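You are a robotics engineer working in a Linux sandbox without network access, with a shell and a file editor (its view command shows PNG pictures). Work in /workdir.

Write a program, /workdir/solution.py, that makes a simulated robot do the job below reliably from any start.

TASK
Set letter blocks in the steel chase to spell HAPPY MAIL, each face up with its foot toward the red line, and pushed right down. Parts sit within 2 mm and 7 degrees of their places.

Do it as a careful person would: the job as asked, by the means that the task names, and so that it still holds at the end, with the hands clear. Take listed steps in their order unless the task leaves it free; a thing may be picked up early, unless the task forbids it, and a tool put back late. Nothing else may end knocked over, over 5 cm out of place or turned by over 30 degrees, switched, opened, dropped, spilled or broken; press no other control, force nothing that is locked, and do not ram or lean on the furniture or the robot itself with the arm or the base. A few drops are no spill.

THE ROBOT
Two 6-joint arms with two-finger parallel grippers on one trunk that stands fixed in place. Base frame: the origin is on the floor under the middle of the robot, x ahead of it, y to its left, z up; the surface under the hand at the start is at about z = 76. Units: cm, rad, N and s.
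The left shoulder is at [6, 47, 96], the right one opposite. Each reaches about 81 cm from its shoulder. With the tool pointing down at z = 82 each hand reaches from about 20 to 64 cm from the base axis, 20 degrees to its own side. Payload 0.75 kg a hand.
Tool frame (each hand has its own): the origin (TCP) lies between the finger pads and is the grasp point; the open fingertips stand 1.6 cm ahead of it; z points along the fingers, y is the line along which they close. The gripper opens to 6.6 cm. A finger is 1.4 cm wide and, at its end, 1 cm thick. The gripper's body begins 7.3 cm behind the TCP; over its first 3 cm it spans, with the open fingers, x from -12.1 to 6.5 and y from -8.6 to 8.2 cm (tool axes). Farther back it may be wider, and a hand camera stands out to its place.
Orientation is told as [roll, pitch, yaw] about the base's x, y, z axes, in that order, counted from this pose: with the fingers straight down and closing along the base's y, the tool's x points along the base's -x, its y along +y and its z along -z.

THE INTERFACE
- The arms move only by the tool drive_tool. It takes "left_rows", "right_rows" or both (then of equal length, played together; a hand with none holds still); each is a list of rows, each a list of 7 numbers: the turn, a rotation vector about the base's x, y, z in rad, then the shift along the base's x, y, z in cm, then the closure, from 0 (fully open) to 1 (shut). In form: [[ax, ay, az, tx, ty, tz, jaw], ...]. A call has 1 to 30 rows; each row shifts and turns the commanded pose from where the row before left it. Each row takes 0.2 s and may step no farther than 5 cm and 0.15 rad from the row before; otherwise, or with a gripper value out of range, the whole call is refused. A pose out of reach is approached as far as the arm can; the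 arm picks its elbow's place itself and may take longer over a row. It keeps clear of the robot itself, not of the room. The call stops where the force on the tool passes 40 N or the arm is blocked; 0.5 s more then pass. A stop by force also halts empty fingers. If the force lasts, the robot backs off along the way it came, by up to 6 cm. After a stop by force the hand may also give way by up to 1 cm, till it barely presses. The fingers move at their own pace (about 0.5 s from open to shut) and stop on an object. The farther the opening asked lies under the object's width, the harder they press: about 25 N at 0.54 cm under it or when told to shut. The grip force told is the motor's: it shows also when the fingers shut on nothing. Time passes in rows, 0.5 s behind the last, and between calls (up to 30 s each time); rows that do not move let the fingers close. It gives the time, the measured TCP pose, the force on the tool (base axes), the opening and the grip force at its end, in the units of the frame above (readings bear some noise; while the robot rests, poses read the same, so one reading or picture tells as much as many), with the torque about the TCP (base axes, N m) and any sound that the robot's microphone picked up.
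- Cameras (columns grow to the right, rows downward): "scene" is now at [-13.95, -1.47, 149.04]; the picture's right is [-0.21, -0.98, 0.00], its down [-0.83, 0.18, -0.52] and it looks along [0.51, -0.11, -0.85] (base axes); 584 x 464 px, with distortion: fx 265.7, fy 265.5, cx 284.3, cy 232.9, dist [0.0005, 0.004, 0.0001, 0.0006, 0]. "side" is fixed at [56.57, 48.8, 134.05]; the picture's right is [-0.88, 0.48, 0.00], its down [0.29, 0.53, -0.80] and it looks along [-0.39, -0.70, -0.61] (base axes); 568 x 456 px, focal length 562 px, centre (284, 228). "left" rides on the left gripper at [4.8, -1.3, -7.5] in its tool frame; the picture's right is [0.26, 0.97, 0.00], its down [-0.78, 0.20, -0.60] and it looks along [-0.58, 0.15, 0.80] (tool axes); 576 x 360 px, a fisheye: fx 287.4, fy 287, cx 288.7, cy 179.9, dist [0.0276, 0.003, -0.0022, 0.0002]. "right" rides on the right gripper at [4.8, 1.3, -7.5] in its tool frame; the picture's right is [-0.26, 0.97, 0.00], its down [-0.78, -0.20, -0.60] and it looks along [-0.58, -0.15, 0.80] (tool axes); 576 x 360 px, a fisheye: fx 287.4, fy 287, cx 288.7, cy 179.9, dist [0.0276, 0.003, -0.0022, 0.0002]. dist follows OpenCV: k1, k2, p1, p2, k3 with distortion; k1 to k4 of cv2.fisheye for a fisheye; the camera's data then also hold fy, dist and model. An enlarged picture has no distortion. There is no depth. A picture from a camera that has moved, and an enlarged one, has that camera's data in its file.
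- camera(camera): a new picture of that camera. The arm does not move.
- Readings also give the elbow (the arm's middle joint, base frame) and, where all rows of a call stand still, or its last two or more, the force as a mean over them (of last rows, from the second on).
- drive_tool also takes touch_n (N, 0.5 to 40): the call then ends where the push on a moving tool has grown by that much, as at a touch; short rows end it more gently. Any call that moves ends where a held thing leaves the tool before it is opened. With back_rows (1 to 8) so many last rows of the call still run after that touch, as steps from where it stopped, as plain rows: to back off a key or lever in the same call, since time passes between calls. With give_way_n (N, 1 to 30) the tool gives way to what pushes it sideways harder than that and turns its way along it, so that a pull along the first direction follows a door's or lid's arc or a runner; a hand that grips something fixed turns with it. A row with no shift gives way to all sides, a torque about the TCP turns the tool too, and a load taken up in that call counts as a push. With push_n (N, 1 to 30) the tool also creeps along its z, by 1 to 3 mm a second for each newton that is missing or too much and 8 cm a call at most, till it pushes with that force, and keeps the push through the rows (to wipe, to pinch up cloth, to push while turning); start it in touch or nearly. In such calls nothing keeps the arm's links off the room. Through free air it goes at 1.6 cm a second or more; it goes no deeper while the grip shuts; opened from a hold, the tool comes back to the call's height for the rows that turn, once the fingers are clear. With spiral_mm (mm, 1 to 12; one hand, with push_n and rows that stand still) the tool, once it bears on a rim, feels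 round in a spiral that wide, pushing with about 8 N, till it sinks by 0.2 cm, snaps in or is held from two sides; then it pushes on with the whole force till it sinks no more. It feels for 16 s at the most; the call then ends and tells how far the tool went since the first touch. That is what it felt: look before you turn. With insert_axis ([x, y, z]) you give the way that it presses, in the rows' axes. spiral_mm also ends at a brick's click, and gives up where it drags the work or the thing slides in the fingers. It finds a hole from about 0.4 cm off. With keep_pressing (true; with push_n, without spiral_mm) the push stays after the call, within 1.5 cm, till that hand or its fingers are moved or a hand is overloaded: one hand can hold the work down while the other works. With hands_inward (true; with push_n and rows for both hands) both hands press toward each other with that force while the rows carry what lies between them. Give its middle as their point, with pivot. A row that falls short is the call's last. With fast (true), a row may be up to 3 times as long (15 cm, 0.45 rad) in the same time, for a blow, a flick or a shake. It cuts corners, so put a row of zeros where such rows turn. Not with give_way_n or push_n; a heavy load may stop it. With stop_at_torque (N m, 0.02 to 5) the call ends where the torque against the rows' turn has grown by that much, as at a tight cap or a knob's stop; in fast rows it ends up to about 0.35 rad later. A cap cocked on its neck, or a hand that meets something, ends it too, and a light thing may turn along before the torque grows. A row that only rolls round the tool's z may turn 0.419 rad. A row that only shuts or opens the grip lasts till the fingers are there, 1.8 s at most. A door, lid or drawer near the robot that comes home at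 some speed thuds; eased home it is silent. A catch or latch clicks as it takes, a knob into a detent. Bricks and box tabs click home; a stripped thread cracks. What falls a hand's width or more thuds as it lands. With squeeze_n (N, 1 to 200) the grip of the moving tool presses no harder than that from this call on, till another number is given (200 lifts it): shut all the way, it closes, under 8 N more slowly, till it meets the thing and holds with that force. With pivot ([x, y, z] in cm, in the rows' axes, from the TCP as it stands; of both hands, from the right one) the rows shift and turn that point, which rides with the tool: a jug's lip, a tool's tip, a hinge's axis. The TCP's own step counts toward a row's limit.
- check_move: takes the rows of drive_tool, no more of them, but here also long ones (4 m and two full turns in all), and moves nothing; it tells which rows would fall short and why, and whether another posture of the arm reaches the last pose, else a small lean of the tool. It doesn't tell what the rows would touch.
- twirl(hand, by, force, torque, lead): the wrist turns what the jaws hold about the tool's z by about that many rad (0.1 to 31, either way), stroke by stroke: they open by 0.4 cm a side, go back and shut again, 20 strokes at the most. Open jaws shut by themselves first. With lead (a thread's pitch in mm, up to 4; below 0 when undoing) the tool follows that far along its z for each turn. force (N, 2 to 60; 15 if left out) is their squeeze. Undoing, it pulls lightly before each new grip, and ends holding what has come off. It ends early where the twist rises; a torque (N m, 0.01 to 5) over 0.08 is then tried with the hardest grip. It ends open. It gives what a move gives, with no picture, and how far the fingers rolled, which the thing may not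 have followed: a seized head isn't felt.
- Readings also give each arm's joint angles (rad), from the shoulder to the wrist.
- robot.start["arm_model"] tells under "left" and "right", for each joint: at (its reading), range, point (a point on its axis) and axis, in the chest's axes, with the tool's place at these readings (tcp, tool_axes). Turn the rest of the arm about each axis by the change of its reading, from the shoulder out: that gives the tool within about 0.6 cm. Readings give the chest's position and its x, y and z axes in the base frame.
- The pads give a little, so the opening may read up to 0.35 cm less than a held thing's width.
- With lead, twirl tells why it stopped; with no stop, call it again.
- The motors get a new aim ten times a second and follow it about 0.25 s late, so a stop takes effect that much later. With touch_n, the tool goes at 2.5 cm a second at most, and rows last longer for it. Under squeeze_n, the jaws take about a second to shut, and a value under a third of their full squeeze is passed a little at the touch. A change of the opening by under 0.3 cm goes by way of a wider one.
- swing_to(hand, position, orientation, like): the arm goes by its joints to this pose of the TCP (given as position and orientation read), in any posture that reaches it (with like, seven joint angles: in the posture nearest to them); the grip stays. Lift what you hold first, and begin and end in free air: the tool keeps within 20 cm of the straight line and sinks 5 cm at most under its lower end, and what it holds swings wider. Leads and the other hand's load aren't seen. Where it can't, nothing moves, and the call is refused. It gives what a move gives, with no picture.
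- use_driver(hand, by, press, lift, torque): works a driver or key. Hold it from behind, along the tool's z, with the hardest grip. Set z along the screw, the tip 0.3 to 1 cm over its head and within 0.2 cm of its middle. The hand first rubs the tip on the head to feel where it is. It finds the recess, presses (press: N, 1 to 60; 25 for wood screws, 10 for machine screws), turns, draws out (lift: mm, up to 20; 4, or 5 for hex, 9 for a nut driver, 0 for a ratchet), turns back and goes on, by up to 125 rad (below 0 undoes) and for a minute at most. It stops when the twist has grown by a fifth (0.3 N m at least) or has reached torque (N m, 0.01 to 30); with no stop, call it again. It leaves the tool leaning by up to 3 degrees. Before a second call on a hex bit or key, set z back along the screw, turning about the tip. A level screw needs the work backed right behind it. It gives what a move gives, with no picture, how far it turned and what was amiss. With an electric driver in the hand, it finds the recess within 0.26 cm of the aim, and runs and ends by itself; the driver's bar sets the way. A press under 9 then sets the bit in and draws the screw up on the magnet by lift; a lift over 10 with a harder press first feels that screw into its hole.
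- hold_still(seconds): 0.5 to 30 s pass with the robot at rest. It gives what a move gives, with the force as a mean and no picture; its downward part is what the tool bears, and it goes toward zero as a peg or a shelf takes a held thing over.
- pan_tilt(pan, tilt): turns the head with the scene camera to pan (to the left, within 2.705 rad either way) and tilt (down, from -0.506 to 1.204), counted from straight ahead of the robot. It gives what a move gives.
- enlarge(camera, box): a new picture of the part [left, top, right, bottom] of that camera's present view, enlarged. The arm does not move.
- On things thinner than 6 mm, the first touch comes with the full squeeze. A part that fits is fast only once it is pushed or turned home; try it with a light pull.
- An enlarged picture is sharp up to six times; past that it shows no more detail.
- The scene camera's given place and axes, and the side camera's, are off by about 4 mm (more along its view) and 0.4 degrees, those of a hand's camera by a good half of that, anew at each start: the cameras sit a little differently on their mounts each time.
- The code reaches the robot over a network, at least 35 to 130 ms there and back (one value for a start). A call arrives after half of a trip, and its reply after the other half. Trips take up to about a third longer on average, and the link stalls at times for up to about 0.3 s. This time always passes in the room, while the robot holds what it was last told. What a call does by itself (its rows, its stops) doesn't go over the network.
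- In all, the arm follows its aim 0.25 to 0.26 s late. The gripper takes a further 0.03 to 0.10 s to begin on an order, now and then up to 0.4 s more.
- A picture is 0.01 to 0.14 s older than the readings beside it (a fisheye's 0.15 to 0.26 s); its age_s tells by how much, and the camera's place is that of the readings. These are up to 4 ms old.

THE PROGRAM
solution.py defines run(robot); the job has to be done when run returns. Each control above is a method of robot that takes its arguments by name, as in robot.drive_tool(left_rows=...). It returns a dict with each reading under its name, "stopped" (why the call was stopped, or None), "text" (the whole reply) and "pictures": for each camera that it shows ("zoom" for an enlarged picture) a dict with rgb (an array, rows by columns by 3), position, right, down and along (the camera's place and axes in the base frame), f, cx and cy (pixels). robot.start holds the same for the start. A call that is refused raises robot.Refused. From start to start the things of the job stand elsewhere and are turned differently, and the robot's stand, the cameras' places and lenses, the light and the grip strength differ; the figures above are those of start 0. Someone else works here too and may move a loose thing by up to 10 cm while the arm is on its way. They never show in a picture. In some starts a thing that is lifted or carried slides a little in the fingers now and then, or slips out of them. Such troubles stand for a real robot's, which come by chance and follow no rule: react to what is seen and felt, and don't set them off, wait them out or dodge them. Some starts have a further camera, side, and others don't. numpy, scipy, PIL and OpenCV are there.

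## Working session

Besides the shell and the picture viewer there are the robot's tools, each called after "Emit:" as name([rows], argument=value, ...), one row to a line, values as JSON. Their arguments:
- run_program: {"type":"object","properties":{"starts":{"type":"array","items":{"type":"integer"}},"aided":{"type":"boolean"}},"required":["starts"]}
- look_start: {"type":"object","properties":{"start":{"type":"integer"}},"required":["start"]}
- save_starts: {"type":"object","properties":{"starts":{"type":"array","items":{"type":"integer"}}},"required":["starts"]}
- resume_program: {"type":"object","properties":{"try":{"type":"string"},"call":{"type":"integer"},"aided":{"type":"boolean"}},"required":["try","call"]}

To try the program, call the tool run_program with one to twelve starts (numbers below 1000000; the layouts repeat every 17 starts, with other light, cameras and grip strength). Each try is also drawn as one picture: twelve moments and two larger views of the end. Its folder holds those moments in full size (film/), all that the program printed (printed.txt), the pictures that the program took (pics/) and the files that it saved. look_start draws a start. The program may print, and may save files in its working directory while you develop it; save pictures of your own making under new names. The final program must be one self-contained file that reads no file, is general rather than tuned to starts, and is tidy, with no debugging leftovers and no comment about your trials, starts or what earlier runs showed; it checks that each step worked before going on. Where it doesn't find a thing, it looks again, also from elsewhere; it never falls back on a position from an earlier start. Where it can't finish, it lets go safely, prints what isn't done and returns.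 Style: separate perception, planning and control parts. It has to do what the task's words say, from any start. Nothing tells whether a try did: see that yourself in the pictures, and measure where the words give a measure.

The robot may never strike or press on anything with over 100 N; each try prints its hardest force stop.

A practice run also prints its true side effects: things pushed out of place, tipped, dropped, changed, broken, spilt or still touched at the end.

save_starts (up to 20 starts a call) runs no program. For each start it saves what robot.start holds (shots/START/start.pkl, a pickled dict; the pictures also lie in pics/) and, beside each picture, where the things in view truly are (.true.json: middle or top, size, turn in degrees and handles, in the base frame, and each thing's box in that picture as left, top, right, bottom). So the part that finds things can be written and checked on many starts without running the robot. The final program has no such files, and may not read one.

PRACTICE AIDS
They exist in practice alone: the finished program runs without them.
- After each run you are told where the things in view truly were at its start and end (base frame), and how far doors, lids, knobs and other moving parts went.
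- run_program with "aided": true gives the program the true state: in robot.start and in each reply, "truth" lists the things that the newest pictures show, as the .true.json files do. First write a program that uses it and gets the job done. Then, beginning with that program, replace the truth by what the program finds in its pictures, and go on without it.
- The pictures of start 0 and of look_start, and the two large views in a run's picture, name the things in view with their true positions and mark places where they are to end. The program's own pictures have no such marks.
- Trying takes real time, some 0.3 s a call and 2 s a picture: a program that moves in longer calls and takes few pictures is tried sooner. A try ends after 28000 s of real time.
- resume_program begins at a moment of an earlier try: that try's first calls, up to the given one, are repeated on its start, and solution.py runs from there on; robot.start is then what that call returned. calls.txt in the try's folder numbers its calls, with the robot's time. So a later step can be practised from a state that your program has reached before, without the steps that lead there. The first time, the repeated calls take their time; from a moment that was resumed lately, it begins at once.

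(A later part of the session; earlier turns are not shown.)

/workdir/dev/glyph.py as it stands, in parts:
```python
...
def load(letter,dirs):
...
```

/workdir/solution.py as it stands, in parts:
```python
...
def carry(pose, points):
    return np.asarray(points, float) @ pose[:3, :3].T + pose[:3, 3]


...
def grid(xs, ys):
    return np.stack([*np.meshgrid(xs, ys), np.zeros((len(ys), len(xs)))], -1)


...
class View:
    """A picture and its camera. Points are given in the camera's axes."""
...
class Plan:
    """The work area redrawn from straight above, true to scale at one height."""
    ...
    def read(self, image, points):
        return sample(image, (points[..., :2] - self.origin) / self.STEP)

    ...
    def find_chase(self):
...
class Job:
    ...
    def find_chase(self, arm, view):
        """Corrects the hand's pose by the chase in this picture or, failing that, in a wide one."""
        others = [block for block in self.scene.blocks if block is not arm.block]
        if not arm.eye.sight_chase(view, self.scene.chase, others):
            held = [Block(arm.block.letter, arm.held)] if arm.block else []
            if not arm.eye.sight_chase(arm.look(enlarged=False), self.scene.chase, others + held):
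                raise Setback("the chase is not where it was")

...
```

Emit:
run_program(starts=[208,209,210,211,212,213,214,215,216,217,218,219])

```text
start 208: the program ran to its end; ended at 609 s after 406 calls; force stops 0; side effects: none; picture: runs/023_start208/film.png
truly, at the start (base frame, cm): letter h block middle [42.8, -9.5, 77.6], turned 45.0 degrees; letter a block middle [38.9, -19.9, 77.6], turned 174.0 degrees; letter p block middle [38.9, -3.4, 77.6], turned -3.0 degrees; letter p block middle [44.3, -19.9, 77.6], turned 99.0 degrees; letter y block middle [38.9, -9.0, 77.6], turned -101.0 degrees; letter m block middle [30.8, -36.9, 77.2], turned -158.0 degrees; letter a block middle [42.6, 8.8, 77.6], turned 145.0 degrees; letter i block middle [43.7, 0.6, 77.6], turned -24.0 degrees; letter l block middle [37.2, 9.6, 77.6], turned -13.0 degrees; letter o block middle [38.9, 1.8, 77.6], turned -95.0 degrees; letter e block middle [38.9, -14.2, 77.6], turned -78.0 degrees; steel chase middle [29.2, -9.0, 76.7], turned -90.0 degrees; letter r block middle [44.3, -14.6, 77.6], turned -100.0 degrees; letter s block middle [44.3, -3.7, 77.6], turned -101.0 degrees; type tray middle [41.6, -9.0, 76.5], turned -90.0 degrees; letter t block middle [44.3, -25.1, 77.6], turned -81.0 degrees
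truly, at the end (base frame, cm): letter h block middle [29.8, 2.0, 77.7], turned -90.0 degrees; letter a block middle [29.8, -15.1, 77.7], turned -90.0 degrees; letter p block middle [29.8, -2.8, 77.7], turned -90.0 degrees; letter p block middle [29.8, -5.3, 77.7], turned -90.0 degrees; letter y block middle [29.8, -7.7, 77.7], turned -90.0 degrees; letter m block middle [29.8, -12.6, 77.7], turned -90.0 degrees; letter a block middle [29.8, -0.5, 77.7], turned -90.0 degrees; letter i block middle [29.8, -17.5, 77.7], turned -90.0 degrees; letter l block middle [29.8, -20.0, 77.7], turned -90.0 degrees; letter t block middle [44.3, -25.1, 77.6], turned -81.0 degrees; black card strip middle [57.3, -37.5, 76.0]; patterned paper strip middle [59.9, -45.2, 76.1]; letter e block middle [38.9, -14.2, 77.6], turned -78.0 degrees; card scrap middle [54.5, -23.5, 76.0], turned -76.0 degrees; letter r block middle [44.3, -14.6, 77.6], turned -100.0 degrees; steel chase middle [29.2, -9.0, 76.7], turned -90.0 degrees
truly, parts that move: letter scale tare button slides from 0 (shut) to 2 (open) mm: -0 at the start, -0 to -0 on the way, -0 at the end
HAPPY MAIL is set.

start 209: the program ran to its end; ended at 570 s after 374 calls; force stops 0; side effects: none; picture: runs/023_start209/film.png
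truly, at the start (base frame, cm): letter h block middle [48.1, 3.6, 77.6], turned -10.0 degrees; letter a block middle [43.7, -6.9, 77.6], turned 175.0 degrees; letter p block middle [43.4, 9.5, 77.6], turned -2.0 degrees; letter p block middle [49.1, -6.8, 77.6], turned 100.0 degrees; letter y block middle [43.5, 4.0, 77.6], turned -100.0 degrees; letter m block middle [42.4, -13.7, 77.6], turned 54.0 degrees; letter a block middle [47.5, 22.5, 77.6], turned -117.0 degrees; letter i block middle [48.6, 14.9, 77.6], turned -89.0 degrees; letter l block middle [43.1, 20.0, 77.6], turned -81.0 degrees; steel chase middle [34.2, 1.0, 76.7], turned -90.0 degrees; letter e block middle [43.6, -1.2, 77.6], turned -77.0 degrees; letter o block middle [43.2, 14.8, 77.6], turned -94.0 degrees; letter r block middle [49.0, -1.5, 77.6], turned -99.0 degrees; type tray middle [46.2, 4.0, 76.5], turned -89.0 degrees; letter t block middle [49.2, -12.0, 77.6], turned -79.0 degrees; letter s block middle [48.8, 9.4, 77.6], turned -99.0 degrees
truly, at the end (base frame, cm): letter h block middle [34.8, 12.0, 77.7], turned -90.0 degrees; letter a block middle [34.8, -5.1, 77.7], turned -90.0 degrees; letter p block middle [34.8, 7.1, 77.7], turned -90.0 degrees; letter p block middle [34.8, 4.6, 77.7], turned -90.0 degrees; letter y block middle [34.8, 2.2, 77.7], turned -90.0 degrees; letter m block middle [34.8, -2.7, 77.7], turned -90.0 degrees; letter a block middle [34.8, 9.5, 77.7], turned -90.0 degrees; letter i block middle [34.8, -7.6, 77.7], turned -90.0 degrees; letter l block middle [34.8, -10.0, 77.7], turned -90.0 degrees; letter o block middle [43.2, 14.8, 77.6], turned -94.0 degrees; patterned paper strip middle [64.9, -35.2, 76.1]; black card strip middle [62.3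, -27.5, 76.0]
HAPPY MAIL is set.

start 210: the program ran to its end; ended at 663 s after 418 calls; force stops 0; side effects: none; picture: runs/023_start210/film.png
truly, at the start (base frame, cm): letter h block middle [43.5, -10.7, 77.6], turned 31.0 degrees; letter a block middle [39.1, -19.8, 77.6], turned 174.0 degrees; letter p block middle [39.0, -1.9, 77.6], turned -3.0 degrees; letter p block middle [44.5, -19.8, 77.6], turned 99.0 degrees; letter y block middle [39.1, -8.9, 77.6], turned -101.0 degrees; letter m block middle [33.7, -31.8, 77.2], turned 98.0 degrees; letter a block middle [46.8, 5.2, 77.6], turned 170.0 degrees; letter i block middle [47.1, 1.5, 77.6], turned -180.0 degrees; letter l block middle [39.1, 9.6, 77.6], turned -131.0 degrees; letter e block middle [39.1, -14.1, 77.6], turned -78.0 degrees; letter t block middle [44.5, -25.0, 77.6], turned -80.0 degrees; letter r block middle [44.5, -14.5, 77.6], turned -100.0 degrees; steel chase middle [29.2, -9.0, 76.7], turned -90.0 degrees; letter o block middle [39.1, 1.9, 77.6], turned -95.0 degrees; type tray middle [41.8, -8.9, 76.5], turned -90.0 degrees; letter s block middle [44.5, -3.6, 77.6], turned -100.0 degrees
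truly, at the end (base frame, cm): letter h block middle [29.8, 2.1, 77.7], turned -90.0 degrees; letter a block middle [29.8, -15.2, 77.7], turned -90.0 degrees; letter p block middle [29.8, -2.8, 77.7], turned -90.0 degrees; letter p block middle [29.8, -5.3, 77.7], turned -90.0 degrees; letter y block middle [29.8, -7.8, 77.7], turned -90.0 degrees; letter m block middle [29.8, -12.6, 77.7], turned -90.0 degrees; letter a block middle [29.8, -0.5, 77.7], turned -90.0 degrees; letter i block middle [29.8, -17.6, 77.7], turned -90.0 degrees; letter l block middle [29.8, -20.0, 77.7], turned -90.0 degrees; letter t block middle [44.5, -25.0, 77.6], turned -80.0 degrees; black card strip middle [57.3, -37.5, 76.0]; patterned paper strip middle [59.8, -45.2, 76.1]; letter e block middle [39.1, -14.1, 77.6], turned -78.0 degrees; card scrap middle [54.5, -23.5, 76.0], turned -76.0 degrees; letter r block middle [44.5, -14.5, 77.6], turned -100.0 degrees; steel chase middle [29.2, -9.0, 76.7], turned -90.0 degrees
Looking again: P is not where it was
HAPPY MAIL is set.

start 211: the program ran to its end; ended at 632 s after 416 calls; force stops 0; side effects: none; picture: runs/023_start211/film.png
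truly, at the start (base frame, cm): letter h block middle [49.3, -4.0, 77.6], turned -95.0 degrees; letter a block middle [43.9, -14.9, 77.6], turned 174.0 degrees; letter p block middle [42.1, 0.1, 77.6], turned -148.0 degrees; letter p block middle [49.3, -14.9, 77.6], turned 99.0 degrees; letter y block middle [45.4, -4.9, 77.6], turned 91.0 degrees; letter m block middle [33.7, -21.9, 77.2], turned -68.0 degrees; letter a block middle [51.3, 14.3, 77.6], turned -62.0 degrees; letter i block middle [49.3, 6.8, 77.6], turned -90.0 degrees; letter l block middle [43.3, 13.5, 77.6], turned 39.0 degrees; steel chase middle [34.2, -4.0, 76.7], turned -90.0 degrees; letter e block middle [43.9, -9.2, 77.6], turned -78.0 degrees; letter o block middle [43.9, 6.8, 77.6], turned -95.0 degrees; letter r block middle [49.3, -9.6, 77.6], turned -100.0 degrees; type tray middle [46.6, -4.0, 76.5], turned -90.0 degrees; letter t block middle [49.3, -20.1, 77.6], turned -81.0 degrees; letter s block middle [49.3, 1.3, 77.6], turned -101.0 degrees
truly, at the end (base frame, cm): letter h block middle [34.8, 7.1, 77.7], turned -90.0 degrees; letter a block middle [34.8, -10.1, 77.7], turned -90.0 degrees; letter p block middle [34.8, 2.1, 77.7], turned -90.0 degrees; letter p block middle [34.8, -0.3, 77.7], turned -90.0 degrees; letter y block middle [34.8, -2.8, 77.7], turned -90.0 degrees; letter m block middle [34.8, -7.7, 77.7], turned -90.0 degrees; letter a block middle [34.8, 4.6, 77.7], turned -90.0 degrees; letter i block middle [34.8, -12.6, 77.7], turned -90.0 degrees; letter l block middle [34.8, -15.0, 77.7], turned -90.0 degrees; letter t block middle [49.3, -20.1, 77.6], turned -81.0 degrees; black card strip middle [62.3, -32.5, 76.0]; patterned paper strip middle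 [64.8, -40.2, 76.1]
HAPPY MAIL is set.

start 212: the program ran to its end; ended at 579 s after 386 calls; force stops 0; side effects: none; picture: runs/023_start212/film.png
truly, at the start (base frame, cm): letter h block middle [44.3, 1.0, 77.6], turned -95.0 degrees; letter a block middle [38.9, -9.9, 77.6], turned 174.0 degrees; letter p block middle [37.0, 6.6, 77.6], turned 82.0 degrees; letter p block middle [44.3, -9.9, 77.6], turned 99.0 degrees; letter y block middle [37.9, 2.0, 77.6], turned 78.0 degrees; letter m block middle [29.5, -27.8, 77.2], turned 106.0 degrees; letter a block middle [45.5, 15.0, 77.6], turned -106.0 degrees; letter i block middle [44.4, 10.2, 77.6], turned -27.0 degrees; letter l block middle [37.6, 18.5, 77.6], turned -126.0 degrees; letter e block middle [38.9, -4.2, 77.6], turned -78.0 degrees; letter r block middle [44.3, -4.6, 77.6], turned -100.0 degrees; steel chase middle [29.2, 1.0, 76.7], turned -90.0 degrees; type tray middle [41.6, 1.0, 76.5], turned -90.0 degrees; letter s block middle [44.3, 6.3, 77.6], turned -101.0 degrees; letter t block middle [44.3, -15.1, 77.6], turned -81.0 degrees; letter o block middle [38.9, 11.8, 77.6], turned -95.0 degrees
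truly, at the end (base frame, cm): letter h block middle [29.8, 12.0, 77.7], turned -90.0 degrees; letter a block middle [29.8, -5.1, 77.7], turned -90.0 degrees; letter p block middle [29.8, 7.1, 77.7], turned -90.0 degrees; letter p block middle [29.8, 4.7, 77.7], turned -90.0 degrees; letter y block middle [29.8, 2.2, 77.7], turned -90.0 degrees; letter m block middle [29.8, -2.6, 77.7], turned -90.0 degrees; letter a block middle [29.8, 9.5, 77.7], turned -90.0 degrees; letter i block middle [29.8, -7.6, 77.7], turned -90.0 degrees; letter l block middle [29.8, -10.0, 77.7], turned -90.0 degrees; patterned paper strip middle [59.9, -35.2, 76.1]; black card strip middle [57.3, -27.5, 76.0]; letter t block middle [44.3, -15.1, 77.6], turned -81.0 degrees; letter o block middle [38.9, 11.8, 77.6], turned -95.0 degrees; gift tag middle [55.0, 18.0, 76.0], turned 12.0 degrees
HAPPY MAIL is set.

start 213: the program ran to its end; ended at 679 s after 437 calls; force stops 0; side effects: none; picture: runs/023_start213/film.png
truly, at the start (base frame, cm): letter h block middle [48.7, -3.7, 77.6], turned -96.0 degrees; letter a block middle [42.0, -15.2, 77.6], turned 59.0 degrees; letter p block middle [43.3, 1.9, 77.6], turned -3.0 degrees; letter p block middle [48.7, -14.6, 77.6], turned 99.0 degrees; letter y block middle [43.3, -3.7, 77.6], turned -101.0 degrees; letter m block middle [42.1, -21.2, 77.6], turned 45.0 degrees; letter a block middle [49.4, 14.3, 77.6], turned 137.0 degrees; letter i block middle [47.2, 7.9, 77.6], turned -157.0 degrees; letter l block middle [45.2, 14.8, 77.6], turned -156.0 degrees; steel chase middle [34.2, -4.0, 76.7], turned -90.0 degrees; letter e block middle [43.3, -8.9, 77.6], turned -78.0 degrees; letter o block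 middle [43.3, 7.1, 77.6], turned -95.0 degrees; letter r block middle [48.7, -9.3, 77.6], turned -101.0 degrees; type tray middle [46.0, -3.7, 76.5], turned -90.0 degrees; letter t block middle [48.7, -19.8, 77.6], turned -81.0 degrees; letter s block middle [48.7, 1.6, 77.6], turned -101.0 degrees
truly, at the end (base frame, cm): letter h block middle [34.8, 7.0, 77.7], turned -90.0 degrees; letter a block middle [34.8, -10.1, 77.7], turned -90.0 degrees; letter p block middle [34.8, 2.1, 77.7], turned -90.0 degrees; letter p block middle [34.8, -0.3, 77.7], turned -90.0 degrees; letter y block middle [34.8, -2.8, 77.7], turned -90.0 degrees; letter m block middle [34.8, -7.7, 77.7], turned -90.0 degrees; letter a block middle [34.8, 4.5, 77.7], turned -90.0 degrees; letter i block middle [34.8, -12.6, 77.7], turned -90.0 degrees; letter l block middle [34.8, -15.0, 77.7], turned -90.0 degrees; letter t block middle [48.7, -19.8, 77.6], turned -81.0 degrees; black card strip middle [62.3, -32.5, 76.0]; patterned paper strip middle [64.8, -40.2, 76.1]
Looking again: the fingers did not get down beside P
HAPPY MAIL is set.

start 214: the program ran to its end; ended at 766 s after 463 calls; force stops 0; side effects: none; picture: runs/023_start214/film.png
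truly, at the start (base frame, cm): letter h block middle [49.3, -4.0, 77.6], turned -95.0 degrees; letter a block middle [41.7, -16.0, 77.6], turned -21.0 degrees; letter p block middle [43.9, 1.6, 77.6], turned -3.0 degrees; letter p block middle [49.3, -14.9, 77.6], turned 99.0 degrees; letter y block middle [44.3, -2.3, 77.6], turned 75.0 degrees; letter m block middle [36.5, -22.0, 77.2], turned 96.0 degrees; letter a block middle [47.5, 10.3, 77.6], turned -18.0 degrees; letter i block middle [49.3, 6.8, 77.6], turned -90.0 degrees; letter l block middle [42.4, 12.6, 77.6], turned 155.0 degrees; steel chase middle [34.2, -4.0, 76.7], turned -90.0 degrees; letter e block middle [43.9, -9.2, 77.6], turned -78.0 degrees; letter r block middle [49.3, -9.6, 77.6], turned -100.0 degrees; letter o block middle [43.9, 6.8, 77.6], turned -95.0 degrees; letter t block middle [49.3, -20.1, 77.6], turned -81.0 degrees; type tray middle [46.6, -4.0, 76.5], turned -90.0 degrees; letter s block middle [49.3, 1.3, 77.6], turned -101.0 degrees
truly, at the end (base frame, cm): letter h block middle [34.8, 7.1, 77.7], turned -90.0 degrees; letter a block middle [34.8, -10.1, 77.7], turned -90.0 degrees; letter p block middle [34.8, 2.2, 77.7], turned -90.0 degrees; letter p block middle [34.8, -0.3, 77.7], turned -90.0 degrees; letter y block middle [34.8, -2.7, 77.7], turned -90.0 degrees; letter m block middle [34.8, -7.6, 77.7], turned -90.0 degrees; letter a block middle [34.8, 4.5, 77.7], turned -90.0 degrees; letter i block middle [34.8, -12.5, 77.7], turned -90.0 degrees; letter l block middle [34.8, -15.0, 77.7], turned -90.0 degrees; letter t block middle [49.3, -20.1, 77.6], turned -81.0 degrees; black card strip middle [62.3, -32.5, 76.0]; patterned paper strip middle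 [64.9, -40.2, 76.1]
Looking again: P is not where it was
HAPPY MAIL is set.

start 215: the program ran to its end; ended at 570 s after 365 calls; force stops 0; side effects: none; picture: runs/023_start215/film.png
truly, at the start (base frame, cm): letter h block middle [44.0, 0.5, 77.6], turned -96.0 degrees; letter a block middle [38.5, -10.3, 77.6], turned 173.0 degrees; letter p block middle [38.7, 6.1, 77.6], turned -3.0 degrees; letter p block middle [43.9, -10.3, 77.6], turned 98.0 degrees; letter y block middle [39.8, 1.7, 77.6], turned -73.0 degrees; letter m block middle [31.1, -22.5, 77.2], turned 127.0 degrees; letter a block middle [44.1, 16.6, 77.6], turned -82.0 degrees; letter i block middle [45.0, 11.7, 77.6], turned 84.0 degrees; letter l block middle [37.1, 15.9, 77.6], turned 122.0 degrees; letter e block middle [38.6, -4.7, 77.6], turned -78.0 degrees; letter t block middle [43.9, -15.6, 77.6], turned -81.0 degrees; letter r block middle [44.0, -5.0, 77.6], turned -101.0 degrees; steel chase middle [29.2, 1.0, 76.7], turned -90.0 degrees; type tray middle [41.3, 0.5, 76.5], turned -90.0 degrees; letter s block middle [44.0, 5.9, 77.6], turned -101.0 degrees; letter o block middle [38.7, 11.4, 77.6], turned -96.0 degrees
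truly, at the end (base frame, cm): letter h block middle [29.8, 12.0, 77.7], turned -90.0 degrees; letter a block middle [29.8, -5.1, 77.7], turned -90.0 degrees; letter p block middle [29.8, 7.1, 77.7], turned -90.0 degrees; letter p block middle [29.8, 4.7, 77.7], turned -90.0 degrees; letter y block middle [29.8, 2.2, 77.7], turned -90.0 degrees; letter m block middle [29.8, -2.7, 77.7], turned -90.0 degrees; letter a block middle [29.8, 9.5, 77.7], turned -90.0 degrees; letter i block middle [29.8, -7.6, 77.7], turned -90.0 degrees; letter l block middle [29.8, -10.1, 77.7], turned -90.0 degrees; patterned paper strip middle [59.9, -35.2, 76.1]; letter t block middle [43.9, -15.6, 77.6], turned -81.0 degrees; black card strip middle [57.3, -27.5, 76.0]; letter o block middle [38.7, 11.4, 77.6], turned -96.0 degrees; gift tag middle [55.0, 18.0, 76.0], turned 12.0 degrees
Looking again: M is not where it was
HAPPY MAIL is set.

start 216: the program ran to its end; ended at 699 s after 455 calls; force stops 0; side effects: none; picture: runs/023_start216/film.png
truly, at the start (base frame, cm): letter h block middle [49.1, -3.0, 77.6], turned -95.0 degrees; letter a block middle [44.6, -12.1, 77.6], turned -17.0 degrees; letter p block middle [43.7, 2.6, 77.6], turned -2.0 degrees; letter p block middle [49.2, -13.8, 77.6], turned 99.0 degrees; letter y block middle [43.7, -3.0, 77.6], turned -100.0 degrees; letter m block middle [40.6, -30.3, 77.2], turned -90.0 degrees; letter a block middle [49.0, 13.1, 77.6], turned -81.0 degrees; letter i block middle [49.0, 7.9, 77.6], turned -90.0 degrees; letter l block middle [41.2, 13.0, 77.6], turned -100.0 degrees; steel chase middle [34.2, -4.0, 76.7], turned -90.0 degrees; letter e block middle [43.8, -8.2, 77.6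], turned -77.0 degrees; letter r block middle [49.2, -8.5, 77.6], turned -100.0 degrees; type tray middle [46.4, -3.0, 76.5], turned -89.0 degrees; letter t block middle [49.3, -19.0, 77.6], turned -80.0 degrees; letter s block middle [49.1, 2.4, 77.6], turned -100.0 degrees; letter o block middle [43.6, 7.8, 77.6], turned -95.0 degrees
truly, at the end (base frame, cm): letter h block middle [34.8, 7.0, 77.7], turned -90.0 degrees; letter a block middle [34.8, -10.2, 77.7], turned -91.0 degrees; letter p block middle [34.8, 2.1, 77.7], turned -90.0 degrees; letter p block middle [34.8, -0.3, 77.7], turned -90.0 degrees; letter y block middle [34.8, -2.7, 77.7], turned -90.0 degrees; letter m block middle [34.8, -7.7, 77.7], turned -90.0 degrees; letter a block middle [34.8, 4.5, 77.7], turned -90.0 degrees; letter i block middle [34.8, -12.6, 77.7], turned -90.0 degrees; letter l block middle [34.8, -15.0, 77.7], turned -90.0 degrees; letter t block middle [49.3, -19.0, 77.6], turned -80.0 degrees; black card strip middle [62.3, -32.5, 76.0]; patterned paper strip middle [64.8, -40.2, 76.1]
HAPPY MAIL is set.

start 217: the program ran to its end; ended at 683 s after 452 calls; force stops 0; side effects: none; picture: runs/023_start217/film.png
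truly, at the start (base frame, cm): letter h block middle [43.6, -7.4, 77.6], turned -94.0 degrees; letter a block middle [38.4, -18.3, 77.6], turned 175.0 degrees; letter p block middle [38.3, -0.5, 77.6], turned -6.0 degrees; letter p block middle [43.8, -18.2, 77.6], turned 100.0 degrees; letter y block middle [38.2, -7.4, 77.6], turned -100.0 degrees; letter m block middle [30.6, -30.1, 77.2], turned -88.0 degrees; letter a block middle [43.3, 8.7, 77.6], turned -81.0 degrees; letter i block middle [43.4, 3.5, 77.6], turned -89.0 degrees; letter l block middle [36.1, 9.4, 77.6], turned 149.0 degrees; letter e block middle [38.3, -12.7, 77.6], turned -77.0 degrees; letter r block middle [43.7, -12.9, 77.6], turned -99.0 degrees; type tray middle [40.9, -7.4, 76.5], turned -89.0 degrees; letter t block middle [43.9, -23.5, 77.6], turned -79.0 degrees; letter s block middle [43.5, -2.0, 77.6], turned -99.0 degrees; steel chase middle [29.2, -9.0, 76.7], turned -90.0 degrees; letter o block middle [38.0, 3.3, 77.6], turned -94.0 degrees
truly, at the end (base frame, cm): letter h block middle [29.8, 2.1, 77.7], turned -90.0 degrees; letter a block middle [29.8, -15.1, 77.7], turned -90.0 degrees; letter p block middle [29.8, -5.3, 77.7], turned -90.0 degrees; letter p block middle [29.8, -2.8, 77.7], turned -90.0 degrees; letter y block middle [29.8, -7.7, 77.7], turned -90.0 degrees; letter m block middle [29.8, -12.6, 77.7], turned -90.0 degrees; letter a block middle [29.8, -0.4, 77.7], turned -90.0 degrees; letter i block middle [29.8, -17.5, 77.7], turned -90.0 degrees; letter l block middle [29.8, -20.0, 77.7], turned -90.0 degrees; letter t block middle [43.9, -23.5, 77.6], turned -79.0 degrees; black card strip middle [57.3, -37.5, 76.0]; patterned paper strip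 middle [59.9, -45.2, 76.1]; card scrap middle [54.5, -23.5, 76.0], turned -76.0 degrees; letter e block middle [38.3, -12.7, 77.6], turned -77.0 degrees; letter scale tare button middle [65.4, 52.5, 77.9], slid to -0.0 (shut 0.0, open 0.2); letter r block middle [43.7, -12.9, 77.6], turned -99.0 degrees
truly, parts that move: letter scale tare button slides from 0 (shut) to 2 (open) mm: -0 at the start, -0 to -0 on the way, -0 at the end
HAPPY MAIL is set.

start 218: the program ran to its end; ended at 590 s after 392 calls; force stops 0; side effects: none; picture: runs/023_start218/film.png
truly, at the start (base frame, cm): letter h block middle [43.8, -7.5, 77.6], turned -150.0 degrees; letter a block middle [38.9, -19.9, 77.6], turned 174.0 degrees; letter p block middle [38.9, -3.4, 77.6], turned -3.0 degrees; letter p block middle [42.9, -18.2, 77.6], turned -169.0 degrees; letter y block middle [38.9, -9.0, 77.6], turned -101.0 degrees; letter m block middle [27.8, -27.8, 77.2], turned -143.0 degrees; letter a block middle [44.3, 7.0, 77.6], turned -82.0 degrees; letter i block middle [44.3, 1.8, 77.6], turned -90.0 degrees; letter l block middle [38.6, 9.4, 77.6], turned 102.0 degrees; letter e block middle [38.9, -14.2, 77.6], turned -78.0 degrees; steel chase middle [29.2, -9.0, 76.7], turned -90.0 degrees; letter r block middle [44.3, -14.6, 77.6], turned -100.0 degrees; type tray middle [41.6, -9.0, 76.5], turned -90.0 degrees; letter s block middle [44.3, -3.7, 77.6], turned -101.0 degrees; letter o block middle [38.9, 1.8, 77.6], turned -95.0 degrees; letter t block middle [44.3, -25.1, 77.6], turned -81.0 degrees
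truly, at the end (base frame, cm): letter h block middle [29.8, 2.1, 77.7], turned -90.0 degrees; letter a block middle [29.8, -15.1, 77.7], turned -90.0 degrees; letter p block middle [29.8, -2.8, 77.7], turned -90.0 degrees; letter p block middle [29.8, -5.3, 77.7], turned -90.0 degrees; letter y block middle [29.8, -7.8, 77.7], turned -90.0 degrees; letter m block middle [29.8, -12.6, 77.7], turned -90.0 degrees; letter a block middle [29.8, -0.4, 77.7], turned -90.0 degrees; letter i block middle [29.8, -17.5, 77.7], turned -90.0 degrees; letter l block middle [29.8, -20.0, 77.7], turned -90.0 degrees; letter t block middle [44.3, -25.1, 77.6], turned -81.0 degrees; black card strip middle [57.3, -37.5, 76.0]; patterned paper strip middle [59.8, -45.2, 76.1]; letter e block middle [38.9, -14.2, 77.6], turned -78.0 degrees; card scrap middle [54.5, -23.5, 76.0], turned -76.0 degrees; letter r block middle [44.3, -14.6, 77.6], turned -100.0 degrees; letter scale tare button middle [65.4, 52.5, 77.9], slid to -0.0 (shut 0.0, open 0.2)
truly, parts that move: letter scale tare button slides from 0 (shut) to 2 (open) mm: -0 at the start, -0 to -0 on the way, -0 at the end
HAPPY MAIL is set.

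start 219: the program ran to its end; ended at 592 s after 383 calls; force stops 0; side effects: none; picture: runs/023_start219/film.png
truly, at the start (base frame, cm): letter h block middle [42.9, -10.8, 77.6], turned 78.0 degrees; letter a block middle [38.9, -19.9, 77.6], turned 174.0 degrees; letter p block middle [36.6, -2.2, 77.6], turned -85.0 degrees; letter p block middle [44.3, -19.9, 77.6], turned 99.0 degrees; letter y block middle [38.9, -9.0, 77.6], turned -101.0 degrees; letter m block middle [30.3, -28.8, 77.2], turned -102.0 degrees; letter a block middle [46.6, 7.7, 77.6], turned -111.0 degrees; letter i block middle [45.2, 2.2, 77.6], turned 19.0 degrees; letter l block middle [37.3, 8.8, 77.6], turned 33.0 degrees; letter o block middle [38.9, 1.8, 77.6], turned -95.0 degrees; letter e block middle [38.9, -14.2, 77.6], turned -78.0 degrees; steel chase middle [29.2, -9.0, 76.7], turned -90.0 degrees; letter s block middle [44.3, -3.7, 77.6], turned -101.0 degrees; letter r block middle [44.3, -14.6, 77.6], turned -100.0 degrees; letter t block middle [44.3, -25.1, 77.6], turned -81.0 degrees; type tray middle [41.6, -9.0, 76.5], turned -90.0 degrees
truly, at the end (base frame, cm): letter h block middle [29.8, 2.0, 77.7], turned -90.0 degrees; letter a block middle [29.8, -15.1, 77.7], turned -90.0 degrees; letter p block middle [29.8, -2.8, 77.7], turned -90.0 degrees; letter p block middle [29.8, -5.3, 77.7], turned -90.0 degrees; letter y block middle [29.8, -7.7, 77.7], turned -90.0 degrees; letter m block middle [29.8, -12.6, 77.7], turned -90.0 degrees; letter a block middle [29.8, -0.5, 77.7], turned -90.0 degrees; letter i block middle [29.8, -17.6, 77.7], turned -90.0 degrees; letter l block middle [29.8, -20.0, 77.7], turned -90.0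 degrees; letter t block middle [44.3, -25.1, 77.6], turned -81.0 degrees; black card strip middle [57.3, -37.5, 76.0]; patterned paper strip middle [59.8, -45.2, 76.1]; letter e block middle [38.9, -14.2, 77.6], turned -78.0 degrees; card scrap middle [54.5, -23.5, 76.0], turned -76.0 degrees; letter r block middle [44.3, -14.6, 77.6], turned -100.0 degrees; steel chase middle [29.2, -9.0, 76.7], turned -90.0 degrees
Looking again: P is not where it was
HAPPY MAIL is set.
```

```bash
cd /workdir && ls runs/023_start213 && cat runs/023_start213/printed.txt && head -c 600 runs/023_start213/calls.txt; cat dev/sum.py | head -40; cat dev/pv1.txt dev/pv2.txt; cat dev/provoke.py
```

```text
calls.txt
film
film.png
pics
printed.txt
solution.py
Looking again: the fingers did not get down beside P
HAPPY MAIL is set.
1 1.9 s swing_to
2 3.7 s swing_to
3 4.8 s pan_tilt
4 4.8 s camera
5 4.9 s enlarge
6 5.0 s enlarge
7 5.0 s enlarge
8 17.1 s drive_tool
9 21.7 s drive_tool
10 21.7 s camera
11 24.6 s drive_tool
12 24.7 s camera
13 27.7 s drive_tool
14 27.8 s enlarge
15 33.9 s drive_tool
16 34.8 s drive_tool
17 34.9 s enlarge
18 41.7 s drive_tool
19 44.3 s drive_tool
20 45.4 s drive_tool
21 46.6 s drive_tool
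22 46.6 s enlarge
23 48.2 s drive_tool
24 49.4 s drive_tool
25 51.1 s drive_tool
26 52.2 s drive_tool
27 54.0 s drive_tool
28 56.4 s drive_tool
29 57.7 s drive_tool
30 57.8 s enlarge
31 60.0 s drive_tool
32 6import re,sys
for d in sys.argv[1:]:
    L=open(d+'/diag.txt').read().split('\n'); out=[]
    for l in L:
        if 'TRANSFER' in l:
            w=l.split(); m=re.search(r'quarter=(\d), lean=np.float64\((.*?)\).*\) (\w+) ',l); out.append('%s%s>%s%s(%.0f)'%(w[0],w[2],m[3][0],w[3][0],float(m[2])*57.3))
        elif 'EXAMINE' in l: out.append(l.split()[0]+'EXAM')
        elif 'TURNUP' in l: out.append('TURNUP')
        elif 'SEARCH' in l: out.append('SEARCH')
        elif 'PROVOKE' in l: out.append('PROVOKE')
        elif ' FACE ' in l: out.append('f:'+l.split()[2])
        elif 'ASIDE' in l: out.append('ASIDE')
        elif 'INSPECT 9' in l: out.append(l.split()[0]+'INSP')
        elif 'Traceback' in l: out.append('CRASH')
        elif 'CONTACT' in l: out[-1]+='.'
        elif 'STOP' in l: out.append('STOP'+l[:60])
        elif 'PRINT' in l: out.append('\n   !'+l.split('PRINT')[1].replace('Looking again:','').strip()+'! ')
    print(d,' '.join(out))
{1:('mouth',(0.3,0,0)),3:('onto',1.5),5:('mouth',(0,0.45,0)),7:('drop',0.6),9:('mouth',(0.55,0.1,0))}
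{2:('drop',0.2),4:('drop',0.75),7:('onto',1.4),10:('drop',0.95)}
def provoke(say):
    """Development only: lets blocks go at chosen moments."""
    G=globals(); n={'t':0}; plan=PROVOKE
    ins=Job.insert
    def insert(j,arm,goal,opening):
        n['t']+=1; what=plan.get(n['t'])
        if what is None: return ins(j,arm,goal,opening)
        say('PROVOKE',what); mouth=raised(goal,POCKET_DEPTH)
        if what[0]=='drop':      # somewhere on the way
            arm.rise(TRAVEL_Z+.3); p=arm.pose; q=raised(mouth,2)@arm.hold
            p[:2,3]+=what[1]*(q-p)[:2,3]; arm.go(p)
        if what[0]=='onto':      # over the edge of the nearest other block
            arm.rise(TRAVEL_Z+.3); p=arm.pose; h=arm.held
            b=min((b for b in j.scene.loose if b is not arm.block),key=lambda b:np.linalg.norm((b.pose-h)[:2,3]))
            p[:2,3]+=(b.pose-h)[:2,3]-what[1]*unit((b.pose-h)[:2,3]); arm.go(p)
        if what[0] in('mouth','half'):
            arm.travel(raised(mouth,2)@arm.hold,TRAVEL_Z+.3); j.check_hold(arm); j.hover_over(arm,mouth@frame(what[1]),.04)
        arm.set_opening(3.4); arm.jaw=1.0; arm.play([])
        raise Setback('provoked')
    Job.insert=insert
provoke(say)
```

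View /workdir/runs/023_start213/film.png

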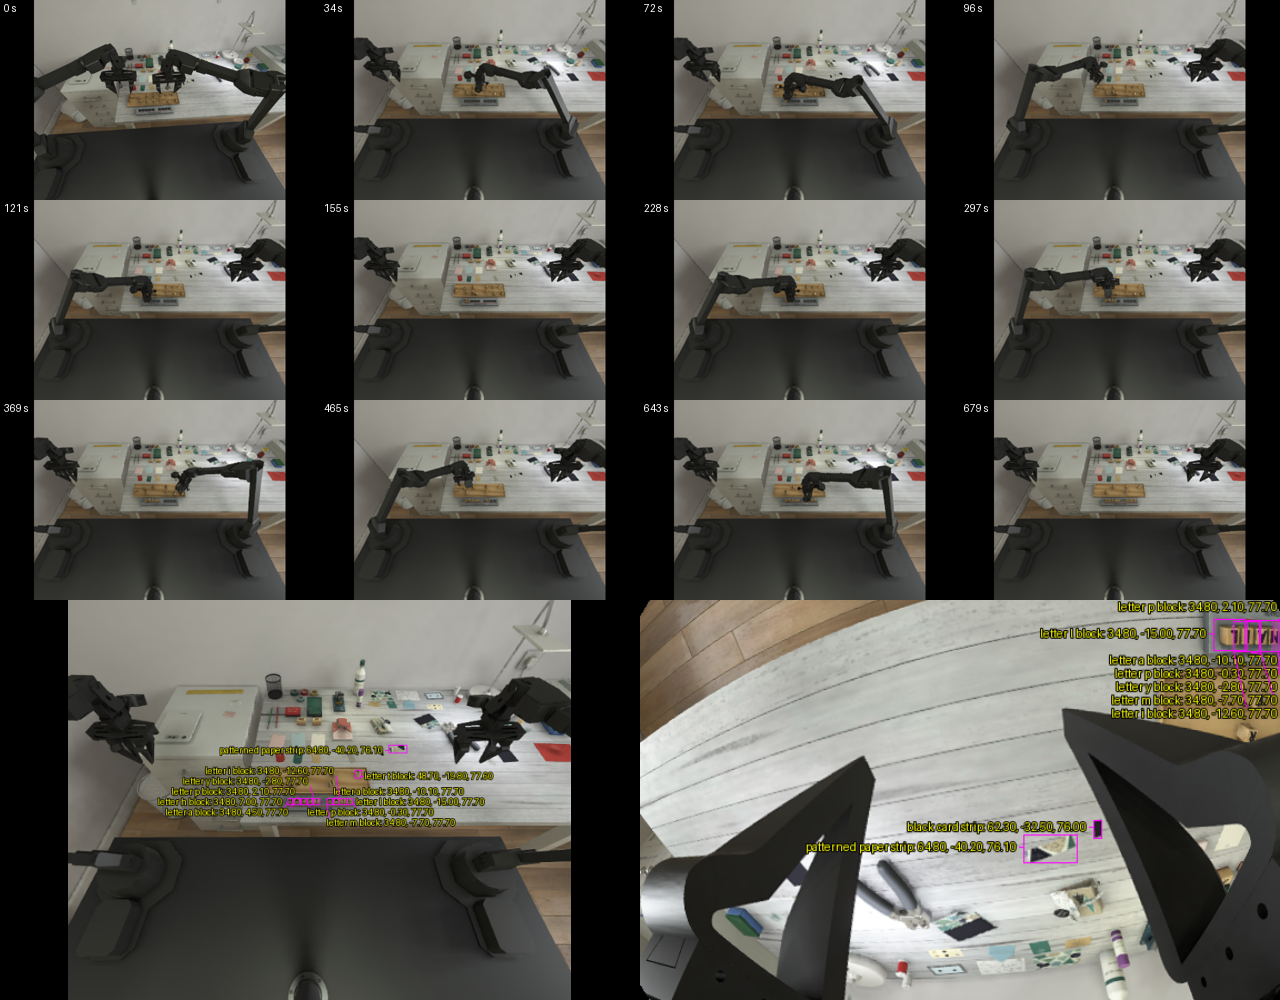

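```bash
cd /workdir && awk '$2>118 && $2<175' runs/023_start213/calls.txt | grep -vn drive_tool | head -20; cat dev/pics.py; ls runs/023_start213/pics | tail -8
```

```text
2:71 119.6 s enlarge
6:75 124.3 s enlarge
13:82 142.2 s enlarge
19:88 153.6 s swing_to
20:89 154.7 s pan_tilt
21:90 154.7 s camera
22:91 154.8 s enlarge
23:92 154.8 s enlarge
24:93 154.9 s enlarge
28:97 174.0 s enlarge
# python3 dev/pics.py run cols scale call... -> sheet of the pictures taken in those calls
exec(open('/workdir/dev/replay.py').read().split('def replay')[0])
R=Fake(sys.argv[1]); ims=[]
for i,(n,k,r) in enumerate(R.calls):
    fs=[R.files.pop(0) for _ in r['pictures']]
    if fs and any(str(i+1)==a or ('-' in a and int(a.split('-')[0])<=i+1<=int(a.split('-')[1])) for a in sys.argv[4:]):
        im=(255*(np.array(Image.open(fs[0]).convert('RGB'))/255)**.7).astype(np.uint8); cv2.putText(im,str(i+1),(5,25),0,.8,(255,0,0),2); ims.append(im)
sheet(ims,int(sys.argv[2]),sc=float(sys.argv[3]))
479_scene.json
479_scene.png
480_zoom.json
480_zoom.png
481_zoom.json
481_zoom.png
482_zoom.json
482_zoom.png
```

```bash
cd /workdir && ls runs/023_start213/pics | grep png | sed -n 14,34p | tr '\n' ' '; python3 - <<'E'
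import glob,cv2,numpy as np,json
# final zooms of all twelve, rectified onto the chase
import importlib.util,sys
spec=importlib.util.spec_from_file_location('s','solution.py'); S=importlib.util.module_from_spec(spec); sys.modules['s']=S; spec.loader.exec_module(S)
from PIL import Image
rows=[]
for n in range(208,220):
    fs=sorted(glob.glob(f'runs/023_start{n}/pics/*_zoom.png'))[-3:]
    views=[]
    for f in fs:
        d=json.load(open(f[:-3]+'json')); d['rgb']=np.array(Image.open(f).convert('RGB')); views.append(S.View(d))
    ch=S.Plan(views,S.TABLE_Z+S.CHASE_HEIGHT).find_chase()
    p=S.Plan(views,S.TABLE_Z+2.86)
    g=S.grid(np.arange(-15,15,.047),np.arange(3.2,-3.2,-.047))
    im=p.read(p.rgb,S.carry(ch,g)); im=(255*(im/im.max())**.8).astype(np.uint8); cv2.putText(im,str(n),(2,14),0,.5,(255,0,0),1); rows.append(im)
Image.fromarray(np.vstack([np.hstack(rows[i:i+2]) for i in range(0,12,2)])).save('pics/final12.png')
E
```

```text
036_zoom.png 039_zoom.png 042_zoom.png 045_zoom.png 049_zoom.png 058_left.png 060_left.png 063_zoom.png 068_zoom.png 077_zoom.png 079_zoom.png 085_zoom.png 087_zoom.png 092_zoom.png 101_zoom.png 110_scene.png 111_zoom.png 112_zoom.png 113_zoom.png 118_zoom.png 131_zoom.png 
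```

View /workdir/pics/final12.png

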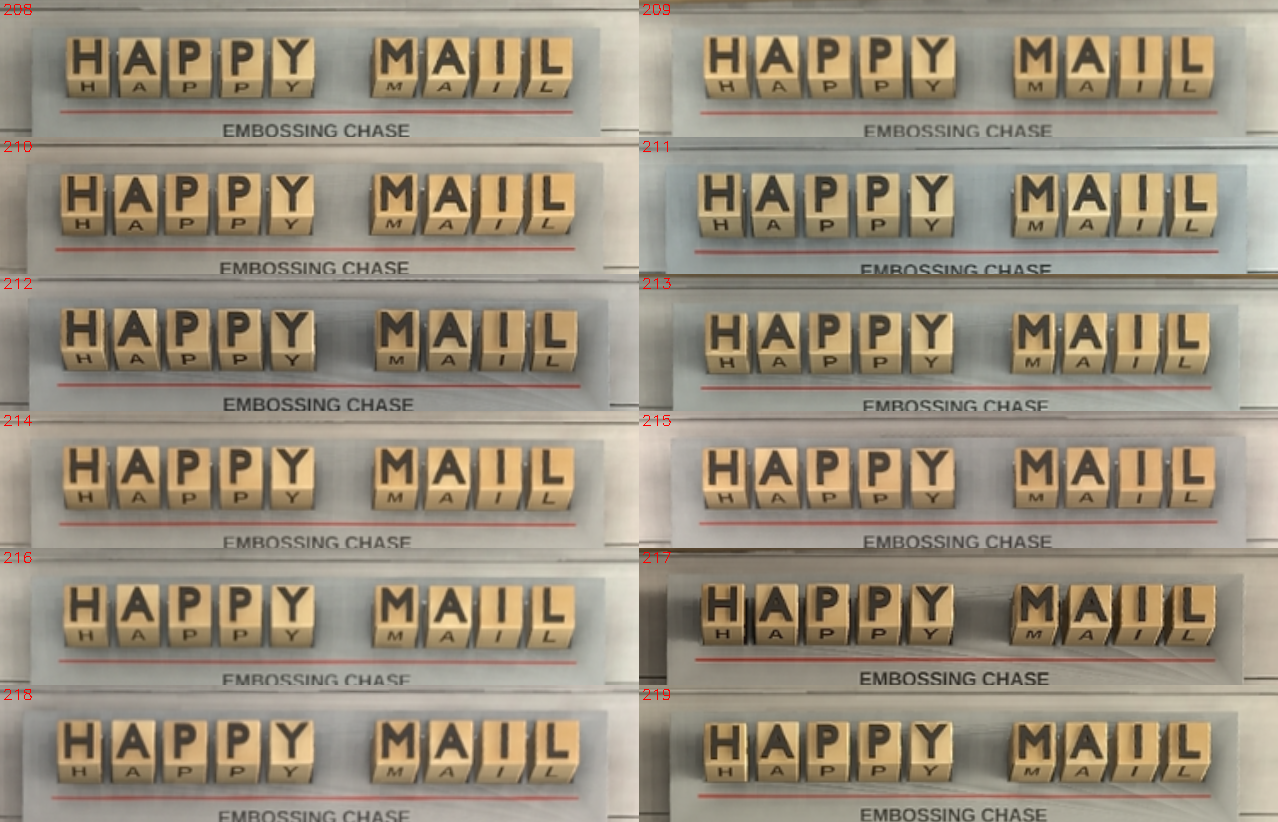

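```bash
cd /workdir && python3 - <<'E'
from PIL import Image
import numpy as np
d='runs/023_start213/pics/'
a=[Image.open(d+f).convert('RGB') for f in ('101_zoom.png','118_zoom.png')]
a=[i.resize((600,int(600*i.height/i.width))) for i in a]
import glob
z0=sorted(glob.glob(d+'*_zoom.png'))[:3]
b=[Image.open(f).convert('RGB') for f in (z0[1],d+'112_zoom.png')]
b=[i.resize((600,int(600*i.height/i.width))) for i in b]
Image.fromarray(np.vstack([np.hstack(a),np.hstack(b)])).save('pics/ev213.png')
E
```

```text
(no output)
```

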